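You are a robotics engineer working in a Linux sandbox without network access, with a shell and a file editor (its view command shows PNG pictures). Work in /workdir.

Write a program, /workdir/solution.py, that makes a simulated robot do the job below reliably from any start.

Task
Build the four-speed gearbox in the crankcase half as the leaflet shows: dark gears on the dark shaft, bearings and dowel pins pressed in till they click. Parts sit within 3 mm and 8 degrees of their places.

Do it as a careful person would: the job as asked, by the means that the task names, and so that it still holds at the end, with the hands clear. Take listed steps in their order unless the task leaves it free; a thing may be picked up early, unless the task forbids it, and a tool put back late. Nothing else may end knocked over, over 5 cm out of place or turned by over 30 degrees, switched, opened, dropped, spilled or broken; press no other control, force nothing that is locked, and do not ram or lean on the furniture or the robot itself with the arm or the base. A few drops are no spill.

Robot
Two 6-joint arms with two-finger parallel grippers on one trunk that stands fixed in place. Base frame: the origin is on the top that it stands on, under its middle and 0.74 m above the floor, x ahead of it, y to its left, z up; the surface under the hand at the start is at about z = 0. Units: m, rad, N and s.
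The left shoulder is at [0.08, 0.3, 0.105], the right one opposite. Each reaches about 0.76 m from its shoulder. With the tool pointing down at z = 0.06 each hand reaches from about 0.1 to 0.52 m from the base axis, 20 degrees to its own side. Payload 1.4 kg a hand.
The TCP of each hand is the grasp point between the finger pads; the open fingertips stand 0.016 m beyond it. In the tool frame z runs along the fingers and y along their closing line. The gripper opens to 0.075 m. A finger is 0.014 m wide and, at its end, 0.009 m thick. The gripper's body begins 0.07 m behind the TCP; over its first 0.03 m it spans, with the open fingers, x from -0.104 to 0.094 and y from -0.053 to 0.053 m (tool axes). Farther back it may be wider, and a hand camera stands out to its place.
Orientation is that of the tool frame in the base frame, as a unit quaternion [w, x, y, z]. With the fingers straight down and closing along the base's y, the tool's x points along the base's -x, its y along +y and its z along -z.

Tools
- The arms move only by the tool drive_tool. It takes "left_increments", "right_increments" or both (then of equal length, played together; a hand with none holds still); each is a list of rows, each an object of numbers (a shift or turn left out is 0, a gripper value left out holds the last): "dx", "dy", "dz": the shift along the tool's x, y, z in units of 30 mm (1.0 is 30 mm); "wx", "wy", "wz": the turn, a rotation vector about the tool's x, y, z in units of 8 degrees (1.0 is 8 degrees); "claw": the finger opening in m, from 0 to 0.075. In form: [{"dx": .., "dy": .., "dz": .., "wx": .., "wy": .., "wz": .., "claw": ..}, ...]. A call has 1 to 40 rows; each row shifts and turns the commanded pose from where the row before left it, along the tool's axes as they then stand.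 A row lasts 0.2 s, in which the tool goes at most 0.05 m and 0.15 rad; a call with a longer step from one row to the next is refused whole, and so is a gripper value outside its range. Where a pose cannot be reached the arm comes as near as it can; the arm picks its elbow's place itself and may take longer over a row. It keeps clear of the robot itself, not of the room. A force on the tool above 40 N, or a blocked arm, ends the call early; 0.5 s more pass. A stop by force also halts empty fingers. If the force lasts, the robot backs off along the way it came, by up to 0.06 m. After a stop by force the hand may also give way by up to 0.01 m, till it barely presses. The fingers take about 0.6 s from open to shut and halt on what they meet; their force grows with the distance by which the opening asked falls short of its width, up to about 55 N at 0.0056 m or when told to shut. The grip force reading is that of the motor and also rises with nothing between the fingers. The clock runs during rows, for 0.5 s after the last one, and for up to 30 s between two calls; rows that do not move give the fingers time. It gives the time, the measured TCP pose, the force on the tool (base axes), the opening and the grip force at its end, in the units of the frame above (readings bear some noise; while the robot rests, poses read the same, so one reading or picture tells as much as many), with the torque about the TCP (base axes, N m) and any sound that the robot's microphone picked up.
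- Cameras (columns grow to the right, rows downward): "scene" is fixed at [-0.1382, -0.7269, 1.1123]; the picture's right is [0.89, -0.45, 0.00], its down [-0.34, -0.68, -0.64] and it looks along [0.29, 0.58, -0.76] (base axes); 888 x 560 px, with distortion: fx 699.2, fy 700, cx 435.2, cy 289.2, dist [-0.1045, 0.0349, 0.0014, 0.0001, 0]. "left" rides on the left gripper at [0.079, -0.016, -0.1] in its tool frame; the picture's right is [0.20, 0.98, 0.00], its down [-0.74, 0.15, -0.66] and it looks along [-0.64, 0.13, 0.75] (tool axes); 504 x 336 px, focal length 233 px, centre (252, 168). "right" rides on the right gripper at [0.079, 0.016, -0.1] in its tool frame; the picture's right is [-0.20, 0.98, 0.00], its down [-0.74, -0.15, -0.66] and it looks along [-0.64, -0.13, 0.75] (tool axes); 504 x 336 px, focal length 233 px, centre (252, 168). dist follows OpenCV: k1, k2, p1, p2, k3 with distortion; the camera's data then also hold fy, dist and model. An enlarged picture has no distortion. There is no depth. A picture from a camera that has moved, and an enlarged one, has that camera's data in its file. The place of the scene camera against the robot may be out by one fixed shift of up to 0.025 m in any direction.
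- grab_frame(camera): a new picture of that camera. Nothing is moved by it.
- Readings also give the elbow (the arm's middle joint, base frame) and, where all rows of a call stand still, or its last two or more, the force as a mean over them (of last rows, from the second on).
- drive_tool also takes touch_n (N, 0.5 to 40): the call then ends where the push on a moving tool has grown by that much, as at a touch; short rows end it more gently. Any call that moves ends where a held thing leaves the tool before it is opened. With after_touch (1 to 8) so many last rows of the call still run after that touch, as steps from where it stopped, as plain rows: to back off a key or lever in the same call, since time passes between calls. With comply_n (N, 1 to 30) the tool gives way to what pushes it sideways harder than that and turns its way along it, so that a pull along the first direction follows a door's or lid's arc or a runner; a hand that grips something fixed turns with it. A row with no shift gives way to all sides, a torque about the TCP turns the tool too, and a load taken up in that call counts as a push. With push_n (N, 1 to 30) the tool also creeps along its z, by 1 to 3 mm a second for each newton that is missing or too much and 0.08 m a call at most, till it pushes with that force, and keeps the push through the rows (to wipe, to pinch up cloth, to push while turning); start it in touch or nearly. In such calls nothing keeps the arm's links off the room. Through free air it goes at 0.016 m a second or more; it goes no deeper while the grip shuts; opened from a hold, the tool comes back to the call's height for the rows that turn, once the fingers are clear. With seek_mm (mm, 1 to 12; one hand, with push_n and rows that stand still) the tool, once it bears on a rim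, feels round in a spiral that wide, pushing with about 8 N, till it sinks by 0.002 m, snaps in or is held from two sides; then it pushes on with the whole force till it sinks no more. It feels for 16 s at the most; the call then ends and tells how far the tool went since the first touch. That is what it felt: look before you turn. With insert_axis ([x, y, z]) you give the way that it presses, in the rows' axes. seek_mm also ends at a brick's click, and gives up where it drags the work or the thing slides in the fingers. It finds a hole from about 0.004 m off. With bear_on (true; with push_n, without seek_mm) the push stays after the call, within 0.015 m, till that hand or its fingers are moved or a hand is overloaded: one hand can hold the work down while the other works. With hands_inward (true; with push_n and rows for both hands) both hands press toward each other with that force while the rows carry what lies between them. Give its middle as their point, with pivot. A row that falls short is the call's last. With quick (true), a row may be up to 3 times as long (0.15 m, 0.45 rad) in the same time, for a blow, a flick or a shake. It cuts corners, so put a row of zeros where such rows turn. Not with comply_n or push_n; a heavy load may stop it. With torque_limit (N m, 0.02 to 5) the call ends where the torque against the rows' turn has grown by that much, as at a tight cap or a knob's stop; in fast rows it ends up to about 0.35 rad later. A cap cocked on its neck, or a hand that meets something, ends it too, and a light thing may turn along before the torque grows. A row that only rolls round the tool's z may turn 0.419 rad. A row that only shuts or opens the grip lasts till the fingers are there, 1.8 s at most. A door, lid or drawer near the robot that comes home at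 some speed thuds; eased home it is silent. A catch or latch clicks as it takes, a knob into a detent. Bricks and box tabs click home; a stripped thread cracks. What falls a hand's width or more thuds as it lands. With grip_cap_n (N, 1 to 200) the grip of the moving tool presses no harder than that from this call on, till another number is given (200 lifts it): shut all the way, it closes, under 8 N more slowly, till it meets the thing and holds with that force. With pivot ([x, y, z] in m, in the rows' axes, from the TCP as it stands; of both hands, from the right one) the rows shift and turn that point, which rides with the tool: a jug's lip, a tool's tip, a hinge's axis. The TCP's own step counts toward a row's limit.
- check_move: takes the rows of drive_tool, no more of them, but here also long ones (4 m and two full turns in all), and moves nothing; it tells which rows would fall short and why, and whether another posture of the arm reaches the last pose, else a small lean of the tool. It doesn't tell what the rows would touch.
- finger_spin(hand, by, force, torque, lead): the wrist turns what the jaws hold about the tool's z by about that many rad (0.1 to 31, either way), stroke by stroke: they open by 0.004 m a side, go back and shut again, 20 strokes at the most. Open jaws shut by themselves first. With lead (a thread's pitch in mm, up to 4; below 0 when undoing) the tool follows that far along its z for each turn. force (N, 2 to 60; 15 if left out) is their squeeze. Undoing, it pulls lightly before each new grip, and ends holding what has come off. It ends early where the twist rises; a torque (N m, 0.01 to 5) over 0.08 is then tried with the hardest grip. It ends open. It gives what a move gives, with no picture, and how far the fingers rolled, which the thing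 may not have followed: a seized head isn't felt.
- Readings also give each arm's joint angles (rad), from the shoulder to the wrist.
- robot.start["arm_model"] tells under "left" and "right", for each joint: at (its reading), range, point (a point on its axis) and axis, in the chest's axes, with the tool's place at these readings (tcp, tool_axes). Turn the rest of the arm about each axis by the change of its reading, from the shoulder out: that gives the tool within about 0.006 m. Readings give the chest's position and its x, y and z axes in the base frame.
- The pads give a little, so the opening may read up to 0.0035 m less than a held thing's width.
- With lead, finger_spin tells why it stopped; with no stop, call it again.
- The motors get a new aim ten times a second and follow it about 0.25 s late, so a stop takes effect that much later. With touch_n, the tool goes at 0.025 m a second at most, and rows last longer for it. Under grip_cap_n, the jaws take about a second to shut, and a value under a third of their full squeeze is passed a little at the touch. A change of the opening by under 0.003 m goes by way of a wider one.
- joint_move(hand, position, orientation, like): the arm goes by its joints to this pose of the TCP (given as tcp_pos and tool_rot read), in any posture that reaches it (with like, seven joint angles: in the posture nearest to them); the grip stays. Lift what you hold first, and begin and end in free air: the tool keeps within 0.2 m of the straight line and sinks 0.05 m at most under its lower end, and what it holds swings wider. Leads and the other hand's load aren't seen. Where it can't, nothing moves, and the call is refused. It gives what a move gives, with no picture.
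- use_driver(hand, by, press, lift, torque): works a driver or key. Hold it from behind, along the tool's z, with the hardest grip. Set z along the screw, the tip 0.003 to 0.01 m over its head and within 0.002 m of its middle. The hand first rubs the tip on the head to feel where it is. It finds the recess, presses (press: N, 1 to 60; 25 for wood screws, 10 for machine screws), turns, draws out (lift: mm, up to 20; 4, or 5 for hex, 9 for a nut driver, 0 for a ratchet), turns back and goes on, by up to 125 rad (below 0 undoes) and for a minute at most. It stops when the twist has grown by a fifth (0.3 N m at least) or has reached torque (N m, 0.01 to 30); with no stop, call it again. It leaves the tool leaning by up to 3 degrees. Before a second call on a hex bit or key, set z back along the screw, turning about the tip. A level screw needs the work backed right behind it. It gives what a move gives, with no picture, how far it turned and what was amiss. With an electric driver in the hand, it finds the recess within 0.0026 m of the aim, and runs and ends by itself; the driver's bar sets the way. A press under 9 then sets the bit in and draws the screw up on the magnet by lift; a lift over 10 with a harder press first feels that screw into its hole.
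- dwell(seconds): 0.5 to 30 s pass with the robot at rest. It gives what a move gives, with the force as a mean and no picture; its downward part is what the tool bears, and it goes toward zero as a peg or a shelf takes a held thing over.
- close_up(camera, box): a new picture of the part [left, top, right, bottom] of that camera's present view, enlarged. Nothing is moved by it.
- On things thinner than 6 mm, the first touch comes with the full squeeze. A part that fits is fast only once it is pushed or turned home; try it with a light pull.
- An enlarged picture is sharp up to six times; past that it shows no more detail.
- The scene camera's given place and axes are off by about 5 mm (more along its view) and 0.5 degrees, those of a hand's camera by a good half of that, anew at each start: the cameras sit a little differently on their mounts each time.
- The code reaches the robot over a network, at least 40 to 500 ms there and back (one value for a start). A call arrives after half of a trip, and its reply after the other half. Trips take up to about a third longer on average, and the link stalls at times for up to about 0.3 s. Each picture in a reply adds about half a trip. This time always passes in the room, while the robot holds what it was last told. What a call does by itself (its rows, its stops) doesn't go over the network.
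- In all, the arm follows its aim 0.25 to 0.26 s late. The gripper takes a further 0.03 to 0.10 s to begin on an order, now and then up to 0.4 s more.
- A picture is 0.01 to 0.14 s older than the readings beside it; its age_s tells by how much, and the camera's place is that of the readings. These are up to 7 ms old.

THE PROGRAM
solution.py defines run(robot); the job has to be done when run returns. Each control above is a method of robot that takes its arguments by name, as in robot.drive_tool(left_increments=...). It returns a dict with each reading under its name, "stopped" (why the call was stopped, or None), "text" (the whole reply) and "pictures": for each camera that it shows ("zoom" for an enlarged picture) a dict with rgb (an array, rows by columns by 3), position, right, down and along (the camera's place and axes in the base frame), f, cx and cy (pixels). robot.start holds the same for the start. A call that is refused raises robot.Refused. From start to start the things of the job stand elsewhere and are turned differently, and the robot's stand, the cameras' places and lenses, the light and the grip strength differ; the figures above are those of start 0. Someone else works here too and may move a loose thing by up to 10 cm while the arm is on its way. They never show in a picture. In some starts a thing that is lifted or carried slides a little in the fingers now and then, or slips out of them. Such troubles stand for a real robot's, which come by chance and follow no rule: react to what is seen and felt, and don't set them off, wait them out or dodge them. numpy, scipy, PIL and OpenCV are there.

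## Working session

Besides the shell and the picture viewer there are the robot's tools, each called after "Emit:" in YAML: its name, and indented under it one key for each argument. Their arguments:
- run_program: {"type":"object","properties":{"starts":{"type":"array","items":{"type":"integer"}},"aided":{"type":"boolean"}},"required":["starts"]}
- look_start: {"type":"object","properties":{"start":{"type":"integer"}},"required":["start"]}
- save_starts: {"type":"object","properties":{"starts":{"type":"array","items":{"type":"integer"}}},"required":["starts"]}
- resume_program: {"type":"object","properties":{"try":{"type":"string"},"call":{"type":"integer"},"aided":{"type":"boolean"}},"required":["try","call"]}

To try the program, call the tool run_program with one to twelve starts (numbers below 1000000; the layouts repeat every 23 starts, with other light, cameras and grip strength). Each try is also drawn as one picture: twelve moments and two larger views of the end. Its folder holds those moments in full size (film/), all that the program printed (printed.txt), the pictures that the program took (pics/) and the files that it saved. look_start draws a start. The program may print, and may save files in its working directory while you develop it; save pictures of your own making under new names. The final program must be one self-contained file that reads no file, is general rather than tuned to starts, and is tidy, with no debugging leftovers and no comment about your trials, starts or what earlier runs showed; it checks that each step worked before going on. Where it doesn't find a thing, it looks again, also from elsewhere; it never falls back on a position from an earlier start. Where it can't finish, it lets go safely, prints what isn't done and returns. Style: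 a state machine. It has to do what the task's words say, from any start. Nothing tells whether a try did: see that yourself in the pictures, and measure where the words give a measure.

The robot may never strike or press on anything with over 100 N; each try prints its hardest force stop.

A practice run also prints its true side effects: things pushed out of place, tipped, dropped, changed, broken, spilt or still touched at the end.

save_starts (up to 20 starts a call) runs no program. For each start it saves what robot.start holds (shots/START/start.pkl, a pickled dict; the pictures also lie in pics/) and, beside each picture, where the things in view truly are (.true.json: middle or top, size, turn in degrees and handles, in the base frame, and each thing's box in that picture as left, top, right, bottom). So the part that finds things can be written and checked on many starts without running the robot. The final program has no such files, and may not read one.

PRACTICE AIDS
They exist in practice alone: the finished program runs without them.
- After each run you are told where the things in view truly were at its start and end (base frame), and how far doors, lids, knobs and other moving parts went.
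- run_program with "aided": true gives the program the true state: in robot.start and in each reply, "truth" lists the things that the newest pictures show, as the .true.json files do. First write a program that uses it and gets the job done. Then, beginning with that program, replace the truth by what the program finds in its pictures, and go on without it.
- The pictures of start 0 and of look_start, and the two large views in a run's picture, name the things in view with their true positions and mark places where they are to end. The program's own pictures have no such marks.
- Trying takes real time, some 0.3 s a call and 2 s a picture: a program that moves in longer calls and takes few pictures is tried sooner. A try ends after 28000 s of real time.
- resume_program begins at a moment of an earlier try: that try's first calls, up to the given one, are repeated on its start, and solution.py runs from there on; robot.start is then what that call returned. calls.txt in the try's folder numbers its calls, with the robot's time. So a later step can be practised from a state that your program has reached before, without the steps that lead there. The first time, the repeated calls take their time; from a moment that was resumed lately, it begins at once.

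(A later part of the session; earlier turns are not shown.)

```bash
cd /workdir && cat src/h_job.py
```

```text
# ---------------------------------------------------------------- choosing how to handle a part

LOOK_RISE, HOVER = 22 * MM, 5.5 * MM
TAP_PATTERN = [radius * MM * np.array([np.cos(2.4 * tap), np.sin(2.4 * tap), 0])
               for tap, radius in enumerate([0, 0, 1.2, 1.4, 1.6, 1.8, 2.0, 2.3, 2.6, 2.9, 3.2, 3.5])]


@dataclass
class Plan:
    """Which arm takes which part, how it holds it, and how it is turned where it is picked and put."""
    arm: Arm
    part: Part
    hold: np.ndarray
    pick_spin: float
    goal: np.ndarray
    short: float
    cost: float
    relay: bool = False


def pick_rise(kind):
    return kind.shape.height - kind.grip + LOOK_RISE


def level_frame(frame):
    return pose(frame[:3, 3])


def rate_pick(arm, bench, part, holds):
    kind = part.kind
    sights = apply(part.frame, circle(kind.shape.drums[0][0], kind.shape.height, np.inf)[0])
    return rate(arm, bench, level_frame(part.frame), holds, min(kind.width + 2 * PICK_PLAY, WIDEST), pick_rise(kind),
                sights, part, 1.5 * MM)


def rate_step(arm, bench, step, holds):
    sights = apply(bench.case @ CASE.spot(step.hole, step.entry), circle(8 * MM, 0, np.inf)[0])
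    allowed = 0.03 if step.threaded else 9 * MM if step.pressed else 2 * MM
    return rate(arm, bench, bench.case @ step.spot, holds, KINDS[step.kind].width + 2 * RELEASE_PLAY,
                step.depth + LOOK_RISE, sights, allowed=allowed)


def combine(arm, part, holds, pick, goal, put):
    """The cheapest plan that picks and puts with one and the same hold."""
    costs = pick.cost.min(1) + put.cost.min(1) + ((TILTS - 8 * DEG) / (18 * DEG)) ** 2
    hold = np.argmin(costs)
    spin = np.argmin(put.cost[hold])
    return Plan(arm, part, holds[hold], SPINS[np.argmin(pick.cost[hold])], goal @ about(2, SPINS[spin]),
                put.short[hold, spin], costs[hold])


def free_places(bench, part, count):
    """Free places on the bench for a part, between the arms and near the case."""
    case, columns = bench.case[:3, 3], bench.columns(part)[1:]
    places = grid((0.16, case[1] - 0.35), (0.44, case[1] + 0.35))[::4, ::4].reshape(-1, 3)
    room = gaps(columns, np.c_[places, np.full(len(places), part.shape.radius)])[0].min(1)
    reach = np.max([np.linalg.norm(places - arm.foot[:3, 3], axis=1) for arm in bench.arms], 0)
    costs, chosen = reach + np.exp(-room / 0.02), []
    for _ in range(count):
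        chosen.append(places[np.argmin(costs)])
        costs = np.where(np.linalg.norm(places - chosen[-1], axis=1) < 0.05, np.inf, costs)
    return chosen


def plan_step(bench, step, parts, current):
    """The best way to bring one of these parts to its place, if need be by way of a free place on the bench."""
    holds = standing_holds(KINDS[step.kind])
    puts = {arm: rate_step(arm, bench, step, holds) for arm in bench.arms}
    picks = {(arm, part): rate_pick(arm, bench, part, holds) for arm in bench.arms for part in parts}

    def direct(arm, part, pick):
        return combine(arm, part, holds, pick, bench.case @ step.spot, puts[arm])
    plans = [direct(arm, part, pick) for (arm, part), pick in picks.items()]
    if min(plan.cost for plan in plans) > 9:
        for part in parts:
            for place in free_places(bench, part, 3):
                moved = Part(part.name, pose(place))
                bench.loose.remove(part)
                stops = {arm: rate_pick(arm, bench, moved, holds) for arm in bench.arms}
                bench.loose.append(part)
                onward = min(direct(arm, moved, stop).cost for arm, stop in stops.items())
                for arm, stop in stops.items():
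                    plan = combine(arm, part, holds, picks[arm, part], moved.frame, stop)
                    plan.cost, plan.relay = 0.6 * plan.cost + onward + 3, True
                    plans.append(plan)
    return min(plans, key=lambda plan: plan.cost + 0.5 * (plan.arm is not current))


# ---------------------------------------------------------------- the job

class State(Enum):
    SURVEY = auto()
    CHOOSE = auto()
    SEARCH = auto()
    APPROACH = auto()
    GRASP = auto()
    CARRY = auto()
    ALIGN = auto()
    ENTER = auto()
    INSERT = auto()
    RELEASE = auto()
    PRESS = auto()
    CHECK = auto()
    SET_DOWN = auto()
    RECOVER = auto()
    RETIRE = auto()
    DONE = auto()


class Job:
    """The state machine: each state is a method that returns the next state."""
    SWINGS = [-1.7, -0.6, 0.4]
    PART_SPREAD = [6 * MM, 6 * MM, 6 * MM, 2 * DEG, 2 * DEG, 1]
    CASE_SPREAD = [0.02, 0.02, 0.02, 4 * DEG, 4 * DEG, 6 * DEG]

    def __init__(self, robot):
        self.robot = robot
        self.arms = [Arm(robot, "left"), Arm(robot, "right")]
        self.bench = Bench(self.arms)
        self.lookout = Lookout(robot, self.arms, self.bench)
        self.steps = leaflet_steps()
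        self.arm = self.plan = self.held = self.clue = self.unseen = None
        self.tries = self.taps = 0

    def run(self):
        state = State.SURVEY
        while state is not State.DONE:
            try:
                state = getattr(self, state.name.lower())()
            except (Interrupted, self.robot.Refused):
                state = State.RECOVER if state not in (State.RECOVER, State.RETIRE) else State.DONE
        for step in self.steps:
            print(f"Not done: {step.kind} ({step.hole}).")

    @property
    def step(self):
        return self.steps[0]

    # ---- moves

    def travel(self, arm, joints, opening=None):
        balls = hand_balls(arm.side, max(arm.opening, opening or 0))
        if self.held is not None and arm is self.arm:
            balls = np.vstack([balls, part_balls(self.plan.part.shape, self.held)])
        arm.follow(route(arm, self.bench, joints, balls), opening, rest=2)

    def park(self, inward=-0.6):
        """Folds both arms up high, swung inward by an angle."""
        for arm in self.arms:
            joints = np.array([inward, -0.3, 1.1, 1.5, np.pi / 2, 0])
            if np.abs(arm.joints - joints).max() > 0.1:
                self.travel(arm, joints)
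        self.arm = None

    def use(self, arm):
        """Makes this the working arm; on its first use it takes its bearings from the case."""
        if arm is not self.arm:
            if self.arm is not None:
                self.park()
            self.arm = arm
        if arm.calibration.learnt_at is None:
            self.travel(arm, vantage(arm, apply(self.bench.case, CASE.middle), 0.18))
            arm.find_fingers()
            self.sight_case(0.05)
            self.sight_case()

    # ---- looks

    def hand_view(self, points, without=None):
        view = self.arm.look(points)
        view.blockers += self.bench.blockers(without)
        if self.held is not None and without is not self.plan.part:
            view.blockers.append((self.plan.part.shape, self.arm.tool @ self.held))
        return view

    def sight_case(self, radius=0.012):
        """Corrects the working arm's calibration by a look at the case; tells whether it was seen."""
        case = self.bench.case
        view = self.hand_view(box(case @ pose(CASE.middle), 0.08 + radius, 0))
        view.blockers = [blocker for blocker in view.blockers if blocker[0] is not CASE]
        fit = locate(view, CASE, case, self.CASE_SPREAD, radius)
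        if fit.quality < 0.7:
            fit = locate(view, CASE, case, self.CASE_SPREAD, radius, 6, starts=variants(view, CASE, case, 4 * DEG, 0.05))
        if fit.quality < 0.56 or fit.count < 100:
            return False
        self.arm.learn([view], fit, case, [0.2 * MM] * 3 + [0.1 * DEG] * 3)
        return True

    def sight_loose(self, part, radius, first):
        """Looks at a standing part and corrects its place and the calibration; tells whether it was seen."""
        view = self.hand_view(box(part.frame, part.shape.radius + radius, part.shape.height), part)
        fit = locate(view, part.shape, upright(part.frame), self.PART_SPREAD, radius)
        if fit.quality < 0.5 or fit.count < 25:
            return False
        foot = HOLDER_FOOT if part.name in IN_HOLDER and part.frame[2, 3] > HOLDER_FOOT / 2 else 0
        expected = pose([*part.frame[:2, 3], foot], upright(fit.frame)[:3, :3])
        unmoved = first and np.linalg.norm((fit.frame - part.frame)[:2, 3]) < 0.015
        sway = 2 * DEG if foot else 0.4 * DEG
        self.arm.learn([view], fit, expected, [3 * MM if unmoved else 1] * 2 + [0.5 * MM, sway, sway, 10])
        grip = apply(fit.frame, part.kind.grip * UP)
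        part.frame = pose([*grip[:2], foot], upright(fit.frame)[:3, :3])
        return True

    def sight_held(self, radius, points=()):
        """Measures how the part sits in the fingers; gives the view, or None if the part is not seen there."""
        part, tool = self.plan.part, self.arm.tool
        view = self.hand_view([*box(tool @ self.held, part.shape.radius + radius, part.shape.height), *points], part)
        tool = self.arm.tool
        fit = locate(view, part.shape, tool @ self.held, [3 * MM] * 3 + [4 * DEG] * 2 + [1], radius)
        if fit.quality < 0.5 or fit.count < 25:
            return None
        self.held = inverse(tool) @ fit.frame
        self.plan.hold = pose(self.held[:3, 3], swing(self.plan.hold[:3, 2], self.held[:3, 2]) @ self.plan.hold[:3, :3])
        view.blockers.append((part.shape, fit.frame))
        return view

    def shaft(self, hole):
        return next(part for part in self.bench.built if part.name == hole + " shaft")

    def sight_shaft(self, view, shaft):
        """Measures how a built-in shaft leans."""
        blockers = view.blockers
        view.blockers = [blocker for blocker in blockers if blocker[1] is not shaft.frame]
        foot = shaft.frame[:3, 3]
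        spread, fits = [0.3 * MM, 0.3 * MM, 0.7 * MM, 3 * DEG, 3 * DEG, 1], []
        for _, frame in slide(view, shaft.shape, shaft.frame, 6 * MM, 3):
            top = apply(frame, shaft.shape.height * UP)
            start = pose(foot, swing(shaft.frame[:3, 2], unit(top - foot)) @ shaft.frame[:3, :3])
            fits.append(refine([view], shaft.shape, start, spread, 4, shaft.frame))
        view.blockers = blockers
        fit = max(fits, key=lambda fit: fit.quality, default=Fit(shaft.frame))
        if fit.quality > 0.5 and fit.count >= 25:
            shaft.frame = pose(foot, swing(fit.frame[:3, 2], unit(apply(fit.frame, shaft.shape.height * UP) - foot))
                               @ fit.frame[:3, :3])

    # ---- finding things

    def missing(self):
        wanted = [step.kind for step in self.steps]
        found = [part.name for part in self.bench.loose]
        return [name for name in KINDS if found.count(name) < wanted.count(name)]

    def take_stock(self, found):
        """Adds finds to the loose parts, keeping as many of each kind as are still wanted."""
        bench, wanted = self.bench, [step.kind for step in self.steps]
        if bench.holder is None:
            pair = paired([part for part in found if part.name in IN_HOLDER])
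            found = [part for part in found if part.name not in IN_HOLDER] + pair
            if pair:
                along = unit(pair[1].place - pair[0].place)
                bench.holder = pose([*pair[0].place, 0]) @ about(2, np.arctan2(*along[::-1])) @ pose([0.082, -0.012, 0])
        parts = distinct(bench.loose + [part for part in found if part.evidence > LEAST_EVIDENCE[part.name]])
        bench.loose = [part for name in KINDS for part in [p for p in parts if p.name == name][:wanted.count(name)]]

    def hand_tiles(self, middles):
        """Views from the nearer hand over these places, each with its middle."""
        for middle in middles:
            self.use(min(self.arms, key=lambda arm: np.linalg.norm(middle - arm.foot[:3, 3]) - 0.12 * (arm is self.arm)))
            near_case = np.linalg.norm(middle - self.bench.case[:3, 3]) < 0.25
            self.travel(self.arm, vantage(self.arm, middle, 0.18 if near_case else 0.15), WIDEST)
            view = self.arm.look(box(pose(middle), 0.11, 0.05))
            view.blockers += self.bench.fixed_blockers()
            yield view, middle

    def rounds(self):
        """Ever wider rounds of views: where a part was lost, from the scene camera, and from the hands."""
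        if self.clue is not None:
            yield self.hand_tiles([self.clue])
        for inward in self.SWINGS[:2]:
            self.park(inward)
            yield self.lookout.tiles()
        middles = [np.array([x, self.bench.case[1, 3] + y, 0]) for x in (0.17, 0.35, 0.53)
                   for y in (-0.36, -0.18, 0, 0.18, 0.36)]
        while middles:
            gains = [np.sum(np.linalg.norm(self.unseen - middle, axis=1) < 0.11) for middle in middles]
            yield self.hand_tiles([middles.pop(int(np.argmax(gains)))])

    def survey(self):
        for arm in self.arms:
            arm.follow(paced(arm, [arm.joints, aloft(arm, arm.tool, 0.15, 1.0)]))
        for inward in self.SWINGS:
            self.park(inward)
            if self.lookout.find_case():
                self.lookout.find_card()
                return State.SEARCH
        return State.RETIRE

    def search(self):
        case = self.bench.case[:3, 3]
        places = grid((0.1, case[1] - 0.45), (0.62, case[1] + 0.42))[::5, ::5].reshape(-1, 3)
        columns = self.bench.columns()[1:]
        self.unseen = places[gaps(columns, np.c_[places, np.zeros(len(places))])[0].min(1) > 0.01]
        for views in self.rounds():
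            found = []
            for view, middle in views:
                found += detect(view, grid(middle - 0.18, middle + 0.18), self.missing())
                self.unseen = self.unseen[~(view.sees(self.unseen) & view.sees(self.unseen + 0.02 * UP))]
            self.take_stock(found)
            if not self.missing():
                break
        self.clue = None
        return State.RETIRE if self.step.kind in self.missing() and not self.candidates() else State.CHOOSE

    def candidates(self):
        return [part for part in self.bench.loose if part.name == self.step.kind]

    # ---- one part

    def choose(self):
        if not self.steps or self.tries > 5:
            return State.RETIRE
        parts = self.candidates()
        if not parts:
            return State.SEARCH
        self.tries += 1
        self.plan = plan_step(self.bench, self.step, parts, self.arm)
        if not np.isfinite(self.plan.cost):
            return State.RETIRE
        self.use(self.plan.arm)
        return State.APPROACH

    def pick_frame(self):
        plan = self.plan
        return level_frame(plan.part.frame) @ about(2, plan.pick_spin) @ inverse(plan.hold)

    def approach(self):
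        arm, part = self.arm, self.plan.part
        opening = min(part.kind.width + 2 * PICK_PLAY, WIDEST)
        self.travel(arm, arm.joints_for(raised(self.pick_frame(), pick_rise(part.kind))), opening)
        expected = part.place
        if not self.sight_loose(part, 0.025, True):
            self.bench.loose.remove(part)
            self.clue = np.array([*expected, 0])
            return State.SEARCH
        return State.GRASP if np.linalg.norm(part.place - expected) < 0.015 else State.CHOOSE

    def grasp(self):
        arm, part = self.arm, self.plan.part
        tips, rise = TIP * UP, pick_rise(part.kind) - 0.014
        arm.line(raised(self.pick_frame(), rise))
        arm.centre(tips, apply(raised(self.pick_frame(), rise), tips), 0, (1.5 * MM, 4 * MM))
        arm.line(raised(self.pick_frame(), 4 * MM), stride=0.007)
        if not self.sight_loose(part, 8 * MM, False):
            raise Interrupted("the part is not between the fingers")
        arm.centre(tips, apply(self.pick_frame(), tips), 0, (1 * MM, 0.8 * MM))
        arm.grip(0)
        if abs(arm.opening - part.kind.width) > 5 * MM:
            raise Interrupted("the grip is not the part's width")
        self.held = inverse(arm.tool) @ part.frame
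        self.bench.loose.remove(part)
        self.taps = 0
        arm.line(raised(arm.tool, LOOK_RISE), stride=0.006)
        if self.sight_held(6 * MM) is None:
            raise Interrupted("the part is not seen in the fingers")
        return State.SET_DOWN if self.plan.relay else State.CARRY

    def tool_at(self, height, centre=None):
        """The tool frame that has the held part this high above its goal, and over another centre if one is given."""
        frame = raised(self.plan.goal, height)
        if centre is not None:
            frame[:2, 3] = centre[:2]
        return frame @ inverse(self.plan.hold)

    def mouth(self):
        """The middle of the hole's rim or of the shaft's end."""
        if self.step.threaded:
            shaft = self.shaft(self.step.hole)
            return apply(shaft.frame, shaft.shape.height * UP)
        return apply(self.plan.goal, self.step.depth * UP)

    def carry(self):
        arm, step, part = self.arm, self.step, self.plan.part
        frame = self.tool_at(step.depth + LOOK_RISE)
        away = unit((self.mouth() - apply(frame @ arm.mount, np.zeros(3))) * [1, 1, 0])
        frames = np.array([pose(away * share * max(part.shape.radius - 8 * MM, 0) * step.threaded) @ frame
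                           for share in (1, 0.5, 0)])
        joints = arm.joints_for(frames)
        self.travel(arm, joints[np.argmax(np.minimum(joint_room(joints), 0.02))])
        if not self.sight_case():
            raise Interrupted("the case is not seen")
        view = self.sight_held(8 * MM, box(pose(self.mouth()), 0.012, -0.02))
        if view is None:
            raise Interrupted("the part is not seen in the fingers")
        if step.threaded:
            self.sight_shaft(view, self.shaft(step.hole))
        if step.threaded:
            arm.line(self.tool_at(step.depth + LOOK_RISE - 5 * MM, self.mouth()))
        arm.line(self.tool_at(step.depth + HOVER, self.mouth()), stride=6 * MM)
        return State.ALIGN

    def height(self):
        """How far the held part's foot is above its goal."""
        return (self.arm.tool @ self.plan.hold)[2, 3] - self.plan.goal[2, 3]

    def align(self):
        """Brings the held part over the mouth; after a miss it aims a little to one side."""
        arm, target = self.arm, self.mouth() + TAP_PATTERN[self.taps]
        arm.centre(self.plan.hold[:3, 3], target, HOVER, (1.5 * MM, 2.5 * MM))
        for look in range(3):
            if not self.sight_case():
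                raise Interrupted("the case is not seen")
            if look == 0 and self.taps and self.sight_held(6 * MM) is None:
                raise Interrupted("the part is not seen in the fingers")
            before = arm.tool
            arm.centre(self.plan.hold[:3, 3], target, HOVER, (0.6 * MM, 2.5 * MM))
            if np.linalg.norm(twist_between(before, arm.tool)[:3]) < 2 * MM:
                break
        return State.ENTER

    def enter(self):
        arm, step, foot, mouth = self.arm, self.step, self.plan.hold[:3, 3], self.mouth()
        arm.clicked = False
        arm.lower(foot, mouth[2] - 7 * MM)
        if self.height() > step.depth - 2.5 * MM and arm.force[2] < 4:
            arm.lower(foot, mouth[2] - 9 * MM)
        if self.height() < step.depth - 2.5 * MM:
            return State.INSERT
        arm.lower(foot, mouth[2] + HOVER)
        self.taps += 1
        if self.taps == len(TAP_PATTERN):
            raise Interrupted("the part does not enter")
        if self.taps % 3 and not step.threaded:
            return State.ALIGN
        arm.line(raised(arm.tool, LOOK_RISE - HOVER), stride=6 * MM)
        return State.CARRY

    def insert(self):
        arm, step, plan = self.arm, self.step, self.plan
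        if step.threaded:
            arm.line(self.tool_at(step.depth - 0.016, self.mouth()), stride=4 * MM, free=False)
        if not step.pressed:
            arm.line(self.tool_at(plan.short - 2 * MM * (plan.short < MM)), stride=5 * MM, free=False)
        elif plan.short < 2 * MM:
            arm.press()
        return State.RELEASE

    def let_go(self, rise):
        arm, part = self.arm, self.plan.part
        part.frame, self.held = arm.tool @ self.held, None
        arm.ease()
        arm.grip(arm.opening + 2 * RELEASE_PLAY + 2 * MM)
        arm.line(raised(arm.tool, rise), stride=0.008)

    def release(self):
        step, plan = self.step, self.plan
        self.let_go(max(step.depth - self.height(), 0) + pick_rise(plan.part.kind) - 8 * MM)
        plan.part.frame = pose(plan.goal[:3, 3], upright(plan.part.frame)[:3, :3])
        self.bench.built.append(plan.part)
        return State.PRESS if step.pressed and not self.arm.clicked else State.CHECK

    def press(self):
        step, part, bench = self.step, self.plan.part, self.bench
        holds, opening = pressing_holds(part.kind), 0.012 if part.shape.radius > 0.01 else 0.0
        goal = bench.case @ step.spot
        sights = apply(goal, [part.shape.height * UP])
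        ratings = [rate(arm, bench, goal, holds, opening, step.depth + LOOK_RISE, sights, part, 3 * MM) for arm in self.arms]
        costs = np.array([rating.cost + (TILTS[:, None] / (12 * DEG)) ** 2 + 3 * (arm is not self.arm)
                          for arm, rating in zip(self.arms, ratings)])
        which, hold, spin = np.unravel_index(np.argmin(costs), costs.shape)
        arm, frame = self.arms[which], goal @ about(2, SPINS[spin]) @ inverse(holds[hold])
        self.use(arm)
        self.travel(arm, arm.joints_for(raised(frame, step.depth + 0.012)), opening)
        self.sight_case()
        arm.line(raised(frame, step.depth))
        arm.centre(TIP * UP, apply(frame, TIP * UP), step.depth, (1 * MM, 2.5 * MM))
        arm.lower(TIP * UP, apply(frame, TIP * UP)[2])
        arm.clicked = False
        arm.press()
        arm.line(raised(frame, 0.015))
        arm.line(raised(frame, 0.035), opening=part.kind.width + 0.012, rest=2)
        return State.CHECK

    def check(self):
        step, part = self.step, self.plan.part
        self.sight_case()
        view = self.hand_view(box(part.frame, part.shape.radius + 8 * MM, part.shape.height + step.depth * step.threaded), part)
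        fit = locate(view, part.shape, part.frame, [2 * MM, 2 * MM, 6 * MM, 3 * DEG, 3 * DEG, 1], 8 * MM)
        self.last_fit = fit
        if part.name in IN_HOLDER and fit.quality > 0.5:
            self.sight_shaft(view, part)
        self.steps.pop(0)
        self.tries = 0
        return State.CHOOSE

    def set_down(self):
        arm, plan = self.arm, self.plan
        self.travel(arm, arm.joints_for(self.tool_at(LOOK_RISE)))
        if self.sight_held(8 * MM) is None:
            raise Interrupted("the part is not seen in the fingers")
        arm.line(self.tool_at(4 * MM), stride=6 * MM)
        arm.line(self.tool_at(-3 * MM), stride=2 * MM, free=False)
        self.let_go(pick_rise(plan.part.kind))
        plan.part.frame = upright(raised(plan.part.frame, -plan.part.frame[2, 3]))
        self.bench.loose.append(plan.part)
        return State.CHOOSE

    def recover(self):
        arm = self.arm
        self.tries += 1
        if arm is None or self.plan is None or self.tries > 5:
            return State.RETIRE
        if self.held is not None and arm.opening > self.plan.part.kind.width - 5 * MM:
            self.taps = 0
            arm.line(raised(arm.tool, LOOK_RISE))
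            return State.SET_DOWN if self.plan.relay else State.CARRY
        if self.held is not None:
            self.clue, self.held = (arm.tool[:3, 3] + self.plan.part.frame[:3, 3]) / 2 * [1, 1, 0], None
        arm.grip(self.plan.part.kind.width + 2 * RELEASE_PLAY)
        arm.line(raised(arm.tool, max(0.06 - arm.tool[2, 3], 0.005)))
        return State.CHOOSE

    def retire(self):
        self.park()
        return State.DONE


def run(robot):
    Job(robot).run()
```

```bash
cd /workdir && cat dev/hooks.py dev/build.py dev/mock.py dev/ins.py dev/ov.py dev/st.py dev/q.py dev/common.py
```

```text
# ======== development hooks
import os, time, pickle, traceback, json
np.set_printoptions(precision=1, suppress=True, linewidth=200)
_log = open("log.txt", "w")
_now = {"t": 0.0, "pic": 0, "truth": None, "depth": 0, "job": None, "call": 0, "known": {}}
os.makedirs("ov", exist_ok=True)
def L(*a):
    print(f"{_now['call']:4d} {_now['t']:6.1f}", *a, file=_log, flush=True)
def mm(v): return np.round(np.asarray(v) * 1000, 1)
def dg(v): return np.round(np.degrees(v), 1)
TRUE={'shaft bearing':'bearing','dark main shaft':'main shaft','bright counter shaft':'counter shaft','kick starter shaft':'kick shaft','white-ringed bright gear':'white bright gear',
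'red-ringed bright gear':'red bright gear','red-ringed dark gear':'red dark gear','yellow-ringed bright gear':'yellow bright gear','yellow-ringed dark gear':'yellow dark gear',
'blue-ringed bright gear':'blue bright gear','blue-ringed dark gear':'blue dark gear'}
class Spy:
    def __init__(s, r):
        s.r = r; s.start = r.start; s.Refused = r.Refused; s.cmd = {h: s.P(r.start, h) for h in ("left", "right")}; s.rec = []
    def P(s, rep, h):
        w, x, y, z = rep[h + "_tool_rot"]; return pose(rep[h + "_tcp_pos"], Rotation.from_quat([x, y, z, w]).as_matrix())
    def __getattr__(s, name):
        def call(**k):
            try: rep = getattr(s.r, name)(**k)
            except s.r.Refused as e:
                L("REFUSED", name, e); raise
            _now["call"] += 1
            if "time_s" in rep: _now["t"] = rep["time_s"]
            if rep.get("truth"): _now["truth"] = rep["truth"]
            if name not in ("grab_frame", "close_up"):
                h = "left" if "left_increments" in k or k.get("hand") == "left" else "right"
                for r_ in k.get(h + "_increments", []): s.cmd[h] = nudged(s.cmd[h], (np.array([r_.get(a, 0) for a in ("dx", "dy", "dz", "wx", "wy", "wz")]) * np.repeat([.03, 8 * DEG], 3)).round(4))
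                s.rec.append((_now["call"], h, s.cmd[h], s.P(rep, h), rep[h + "_wrist_force"], rep[h + "_wrist_torque"], rep["stopped"]))
                opts = {a: b for a, b in k.items() if "increments" not in a}
                extra = {a: b for a, b in rep.items() if not a.startswith(("left", "right", "chest")) and a not in ("text", "pictures", "time_s", "truth", "stopped")}
                if VERBOSE or rep["stopped"] or opts or extra:
                    L("    .", name[:5], h[0], len(k.get(h + "_increments", [])), opts or "", "p", mm(rep[h + "_tcp_pos"]), "F", np.array(rep[h + "_wrist_force"]), "w", mm(rep[h + "_gripper_width"]), rep[h + "_grasp_force"], rep["stopped"] or "", extra or "")
                if opts or rep["stopped"]: L("    TEXT", [l for l in rep["text"].split("\n") if not l.startswith(("left", "right", "chest", "time_s", "truth"))])
            return rep
        return call
def _name(shape):
    return next((n for n, k in KINDS.items() if k.shape is shape), type(shape).__name__)
def overlay(view, shape, frame, label):
    im = np.clip(view.rgb[..., ::-1], 0, 255).astype(np.uint8).copy()
    for u in view.project(apply(frame, visible_edges(view, shape, frame)[0])):
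        if abs(u).max() < 5000: cv2.circle(im, (int(u[0] * 8), int(u[1] * 8)), 6, (255, 0, 255), -1, cv2.LINE_AA, 3)
    cv2.putText(im, label, (3, 28), 0, .45, (0, 255, 255), 1)
    cv2.imwrite(f"ov/{_now['call']:04d}_{_now['pic'] % 10}.jpg", im); _now["pic"] += 1
def _wrapfit(fn, which):
    def w(view, shape, frame, *a, **k):
        _now["depth"] += 1
        try: fit = fn(view, shape, frame, *a, **k)
        finally: _now["depth"] -= 1
        if _now["depth"] == 0:
            v = view[0] if isinstance(view, list) else view
            t = twist_between(frame, fit.frame)
            L("  fit", _name(shape), f"q{fit.quality:.2f} n{fit.count}", "d", mm((fit.frame - frame)[:3, 3]), dg(t[3:]), "at", mm(fit.frame[:3, 3]), "z", dg(fit.frame[:2, 2]))
            overlay(v, shape, fit.frame, f"{_name(shape)} {fit.quality:.2f}")
        return fit
    return w
locate = _wrapfit(locate, 0); refine = _wrapfit(refine, 1)
def _quiet(fn):
    def w(*a, **k):
        _now["depth"] += 1
        try: return fn(*a, **k)
        finally: _now["depth"] -= 1
    return w
detect = _quiet(detect); Lookout.find_case = _quiet(Lookout.find_case)
_centre = Arm.centre
def centre(self, point, target, height, tolerance, **k):
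    c = _now["call"]; r = _centre(self, point, target, height, tolerance, **k); ch, w = self.fine_change(point, target)
    L("  centre", r, _now["call"] - c, mm((w * np.sign(ch))[[3, 4]]), "h", mm(apply(self.tool, point)[2] - target[2] - height)); _now["target"] = target; return r
Arm.centre = centre
_lower = Arm.lower
def lower(self, point, height, **k):
    _lower(self, point, height, **k); L("  lower", mm(apply(self.tool, point) - _now["target"]), "aim", mm(height - _now["target"][2]), "F", self.force)
Arm.lower = lower
_nudge = Arm.nudge
def nudge(self, change, rows=1, free=True):
    q = self.joints; _nudge(self, change, rows, free)
    if free and VERBOSE: L("    nudge", mm(change[[1, 3, 4]]), "got", mm(self.joints - q), "sag", mm(self.sag), "band", mm(self.band))
Arm.nudge = nudge
_bear = Arm.bear
def bear(self, n): _bear(self, n); L("  bear", n, self.force, mm(self.tool[:3, 3]), self.clicked)
Arm.bear = bear
_line = Arm.line
def line(self, goal, *a, **k):
    _line(self, goal, *a, **k)
    if not k.get("free", True): L("  contact line miss", mm(apply(self.tool, TIP * UP) - apply(goal, TIP * UP)), "F", self.force)
Arm.line = line
def truth_near(name, place):
    T = [t for t in _now["truth"] or [] if TRUE.get(t["name"], t["name"]) == name]
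    if T:
        t = min(T, key=lambda t: np.linalg.norm(np.array(t["centre"][:2]) - place))
        return f"truth {mm(t['centre'])} tilt {t['tilt']} z {mm(t['foot_top_z'])}"
    return ""
def _wrapstate(name):
    fn = getattr(Job, name)
    def w(self):
        _now["job"] = self
        if name == "choose" and self.tries == 0:
            d = {k: v for k, v in self.__dict__.items()}
            save_state(self)
        L(name.upper(), (self.step.kind, self.step.hole) if self.steps and name == "choose" else "")
        try: r = fn(self)
        except Exception as e:
            L("  EXC", repr(e), [f"{f.name}:{f.lineno}" for f in traceback.extract_tb(e.__traceback__)][1:]); raise
        p = self.plan
        if name in ("survey", "search"):
            L("  case", mm(self.bench.case[:3, 3]) if self.bench.case is not None else None, "card", mm(self.bench.card[:3, 3]) if self.bench.card is not None else None, "missing", self.missing())
            L("  ", "; ".join(f"{q.name} {mm(q.place).round()} {q.evidence:.0f}" for q in self.bench.loose))
        if name == "choose" and r is State.APPROACH:
            L("  plan", p.arm.name, "relay" if p.relay else "", f"cost {p.cost:.1f} tilt {dg(np.pi - lean(p.hold))} spins {dg(p.pick_spin)} {dg(np.arctan2(p.goal[1,0], p.goal[0,0]))} short {mm(p.short)} from {mm(p.part.place)} to {mm(p.goal[:3,3])}")
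        if name in ("grasp", "carry") and self.held is not None: L("  hold", mm(p.hold[:3, 3]), dg(p.hold[:2, 2]), "w", mm(self.arm.opening))
        if name in ("enter", "insert"): L("  height", mm(self.height()))
        if name in ("approach", "check"): L("  ", truth_near(p.part.name, p.part.place))
        if STOP_AFTER and name == "check" and 19 - len(self.steps) >= STOP_AFTER: return State.RETIRE
        return r
    setattr(Job, name, w)
for _s in State:
    if _s is not State.DONE: _wrapstate(_s.name.lower())
def save_state(job):
    n = 19 - len(job.steps)
    arms = [dict(values=a.calibration.values, covariance=a.calibration.covariance, learnt_at=a.calibration.learnt_at, mount=a.mount, stated=a.stated_mount, commanded=a.commanded, sag=a.sag, band=a.band) for a in job.arms]
    b = job.bench
    P = lambda parts: [(q.name, q.frame, q.evidence, q.brightness) for q in parts]
    pickle.dump(dict(n=n, call=_now["call"], arms=arms, case=b.case, card=b.card, holder=b.holder, loose=P(b.loose), built=P(b.built), scene=job.lookout.whole.pose, arm=job.arm.name if job.arm else None), open(f"state{n:02d}.pkl", "wb"))
def run(robot):
    t0 = time.time(); job = Job(Spy(robot))
    import contextlib, io
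    try:
        with contextlib.redirect_stdout(io.StringIO()) as out: job.run()
        L(out.getvalue()[:300])
    finally:
        pickle.dump(job.robot.rec, open("rec.pkl", "wb"))
        for a in job.arms: L("calib", a.name, dg(a.calibration.values[:13]), mm(a.calibration.values[13:16]), dg(a.calibration.values[16:19]))
        print("left", len(job.steps), "t", _now["t"], "real", round(time.time() - t0))
import glob,sys
src='\n\n\n'.join(open(f).read().rstrip('\n') for f in sorted(glob.glob('/workdir/src/*.py')))+'\n'
if len(sys.argv)>1 and sys.argv[1]=='final': open('/workdir/solution.py','w').write(src);sys.exit()
opts=dict(VERBOSE=0,STOP_AFTER=0);extra=''
for a in sys.argv[1:]:
    if '=' in a: k,v=a.split('=',1);opts[k]=eval(v)
    else: extra+=open(a).read()
open('/workdir/solution.py','w').write(src+''.join(f'{k}={v!r}\n' for k,v in opts.items())+open('/workdir/dev/hooks.py').read()+extra)
"""Offline logic test: perfect arm, perfect vision."""
import os,sys,glob,json,pickle
i=int(sys.argv[1]);os.makedirs(f'/tmp/mock{i}',exist_ok=True);os.chdir(f'/tmp/mock{i}')
for _f in sorted(glob.glob('/workdir/src/*.py')): exec(compile(open(_f).read(),_f,'exec'))
start=pickle.load(open(f'/workdir/shots/{i}/start.pkl','rb'));cases=pickle.load(open('/workdir/dev/cases.pkl','rb'))
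def _fit(v,shape,frame,*a,**k): return Fit(frame.copy(),.9,400,np.diag([1e8]*3+[1e5]*3))
locate=refine=_fit
def slide(v,s,f,*a,**k): return [(1,f)]
VERBOSE=0;STOP_AFTER=0
exec(compile(open('/workdir/dev/hooks.py').read(),'hooks','exec'))
def overlay(*a): pass
things={}
for f in glob.glob(f'/workdir/shots/{i}/pics/*.true.json'):
    for t in json.load(open(f))['things']: things[t['name'],tuple(t['centre'])]=t
for f in glob.glob(f'/workdir/runs/005_start{i}/known.json'):
    for t in json.load(open(f)): things[t['name'],tuple(t['centre'])]=t
P=[Part(TRUE.get(t['name'],t['name']),pose([*t['centre'][:2],t['foot_top_z'][0]]),100,10 if 'main' in t['name'] else 50) for t in things.values() if TRUE.get(t['name'],t['name']) in KINDS]
rng=np.random.default_rng(i);C=pose([*cases[i][:2,3],0])
for n in KINDS:
    while sum(p.name==n for p in P)<sum(s.kind==n for s in leaflet_steps()):
        x=np.array([rng.uniform(.12,C[0,3]+.13),C[1,3]+rng.uniform(-.4,.4)])
        if min(np.linalg.norm(p.place-x) for p in P)>.06 and abs(x-C[:2,3]).max()>.14 and np.hypot(x[0]-.06,abs(x[1])-.3)>.13 and abs(x-[C[0,3]+.08,C[1,3]-.28]).max()>.13: P.append(Part(n,pose([*x,0]),100))
def fc(s): s.bench.case=C;return True
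def fk(s): s.bench.card=C@pose([.157 if i==2 else .185,0,0])
Lookout.find_case=fc;Lookout.find_card=fk;detect=lambda v,g,names:[p for p in P if p.name in names]
DB=np.array([5,19,15,14,11,10])*1e-3
class Robot:
    class Refused(Exception): pass
    def __init__(s):
        s.start=start;s.t=0;s.T={};s.w={h:.075 for h in('left','right')};s.mount={};s.q={}
        for h in s.w:
            w,x,y,z=start[h+'_tool_rot'];s.T[h]=pose(start[h+'_tcp_pos'],Rotation.from_quat([x,y,z,w]).as_matrix());s.mount[h]=inverse(s.T[h])@View(start['pictures'][h]).pose
            s.q[h]=solve(1 if h=='left' else -1,s.T[h])
    def real(s,h): return links(1 if h=='left' else -1,s.q[h])[-1]
    def drive_tool(s,**k):
        for h in s.w:
            rows=k.get(h+'_increments',[]);assert len(rows)<=40
            for r in rows:
                t=np.array([r.get(a,0) for a in("dx","dy","dz","wx","wy","wz")])*np.repeat([.03,8*DEG],3)
                assert np.linalg.norm(t[:3])<=.05 and np.linalg.norm(t[3:])<=.15
                s.T[h]=nudged(s.T[h],t);s.t+=.2;q=solve(1 if h=='left' else -1,s.T[h])
                if joint_room(q)<-.03: L('  MOCK limit',q)
                s.q[h]=np.clip(s.q[h],q-DB,q+DB)
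                if 'claw' in r:
                    j=_now['job'];s.w[h]=max(r['claw'],j.plan.part.kind.width if len(rows)==1 and j.plan else 0)
        s.t+=.5;rep=dict(**({'heard':'snap'} if len(rows)==4 or len(k.get('left_increments',[]))==4 else {}),time_s=s.t,stopped=None,text='',pictures={})
        for h in s.w:
            T=s.real(h);x,y,z,w=Rotation.from_matrix(T[:3,:3]).as_quat()
            rep.update({h+'_tcp_pos':T[:3,3],h+'_tool_rot':[w,x,y,z],h+'_gripper_width':s.w[h],h+'_wrist_force':[0,0,0],h+'_wrist_torque':[0,0,0],h+'_grasp_force':0})
        return rep
    def grab_frame(s,camera,box=None):
        p=dict(start['pictures'][camera]);s.t+=.4
        if camera!='scene':
            T=s.real(camera)@s.mount[camera];p.update(position=T[:3,3],right=T[:3,0],down=T[:3,1],along=T[:3,2])
        return dict(pictures={camera:p,'zoom':p},stopped=None)
    close_up=grab_frame
run(Robot())
import sys,re,glob
for r in sorted(glob.glob(f'/workdir/runs/{sys.argv[1]}*')):
    print(r.split('/')[-1]);st=None;out=''
    for l in open(r+'/log.txt'):
        l=re.sub(r'\[ ','[',re.sub(' +',' ',l.strip()));w=l.split(' ')
        if len(w)<3: continue
        if w[2].isupper() and w[2] not in('TEXT','EXC'): st=w[2]
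        if w[2]=='CHOOSE':
            if out: print(out)
            out=w[0]+' '+' '.join(w[3:]).replace("'",'').replace(' gear','')
        if w[2]=='plan': out+=' '+w[3][0]+(' RELAY' if 'relay' in l else '')+' t%s s%s'%(re.search(r'tilt (\S+)',l).group(1).split('.')[0],re.search(r'short (\S+)',l).group(1).split('.')[0])
        if w[2] in('SEARCH','PRESS','RETIRE'): out+=' '+w[2]
        if st=='ENTER' and w[2]=='lower' and 'aim -' in l: out+=' '+re.search(r'\[.*?\]',l).group(0)+'F%.0f'%float(l.split('F')[1].strip().strip('[]').split()[-1])
        if st=='INSERT' and w[2]=='height': out+=' h'+w[3]
        if w[2]=='bear' and 'True' in l: out+=' click'+w[3]
        if w[2]=='EXC': out+=f' EXC@{w[0]}:'+st+l.split('(',1)[1][:50]
        if st=='CHECK' and w[2]=='truth': out+=' T'+re.search(r'tilt (\S+)',l).group(1)+re.search(r'z (\[.*?\])',l).group(1).replace('.','')
    print(out)
import sys,glob,cv2
sys.path.insert(0,'/workdir/dev')
from mont import mont
run=sys.argv[1];ims=[]
for c in sys.argv[2:]:
    f=sorted(glob.glob(f'/workdir/runs/{run}/ov/{int(c):04d}_*.jpg'))
    if f:
        im=cv2.resize(cv2.imread(f[0]),(600,400));cv2.putText(im,c,(3,14),0,.5,(0,255,0),1);ims.append(im)
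mont(ims,min(3,len(ims)),'/workdir/dev/a.png')
from common import *
def load_state(run,n,start=None):
    st=int(run.split('start')[1])%23 if start is None else start
    class R: start=pickle.load(open(f'/workdir/shots/{st if st<12 else 0}/start.pkl','rb'))
    job=Job(R());d=pickle.load(open(f'/workdir/runs/{run}/state{n:02d}.pkl','rb'))
    for a,s in zip(job.arms,d['arms']):
        c=a.calibration;c.values,c.covariance,c.learnt_at,a.mount=s['values'],s['covariance'],s['learnt_at'],s['mount']
    b=job.bench;b.case,b.card,b.holder=d['case'],d['card'],d['holder'];b.loose=[Part(*p) for p in d['loose']];b.built=[Part(*p) for p in d['built']]
    job.steps=job.steps[n:];job.lookout.whole.pose=d['scene'];return job
from common import *
np.set_printoptions(precision=3,suppress=True,linewidth=170)
for c,h,cmd,act,F,T,st in pickle.load(open(f'/workdir/runs/{sys.argv[1]}/rec.pkl','rb')):
    if int(sys.argv[2])<=c<=int(sys.argv[3]): s=1 if h=='left' else -1;print(c,h,solve(s,act),((solve(s,cmd)-solve(s,act))*1e3).round(),F)
import sys,pickle,json,glob,time
sys.path.insert(0,'/workdir/dev')
for _f in sorted(glob.glob('/workdir/src/*.py')): exec(compile(open(_f).read(),_f,'exec'))
np.set_printoptions(precision=2,suppress=True,linewidth=170)
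from mont import mont
def loadp(path):
    j=json.load(open(path+'.json'));j['rgb']=cv2.imread(path+'.png')[...,::-1].copy();return j
def loadv(path): return View(loadp(path))
def draw(v,F,P,up=1,col=(255,0,255),im=None):
    if im is None: im=cv2.resize(np.clip(v.rgb[...,::-1],0,255).astype(np.uint8),None,fx=up,fy=up,interpolation=cv2.INTER_CUBIC)
    for u in (v.project(apply(F,P))+.5)*up-.5:
        if abs(u).max()<5000: cv2.circle(im,(int(u[0]*8),int(u[1]*8)),6,col,-1,cv2.LINE_AA,3)
    return im
TRUE={'shaft bearing':'bearing','dark main shaft':'main shaft','bright counter shaft':'counter shaft','kick starter shaft':'kick shaft','white-ringed bright gear':'white bright gear',
'red-ringed bright gear':'red bright gear','red-ringed dark gear':'red dark gear','yellow-ringed bright gear':'yellow bright gear','yellow-ringed dark gear':'yellow dark gear',
'blue-ringed bright gear':'blue bright gear','blue-ringed dark gear':'blue dark gear','spacer ring':'spacer ring','bronze bush':'bronze bush','shift drum':'shift drum','dowel pin':'dowel pin'}
```

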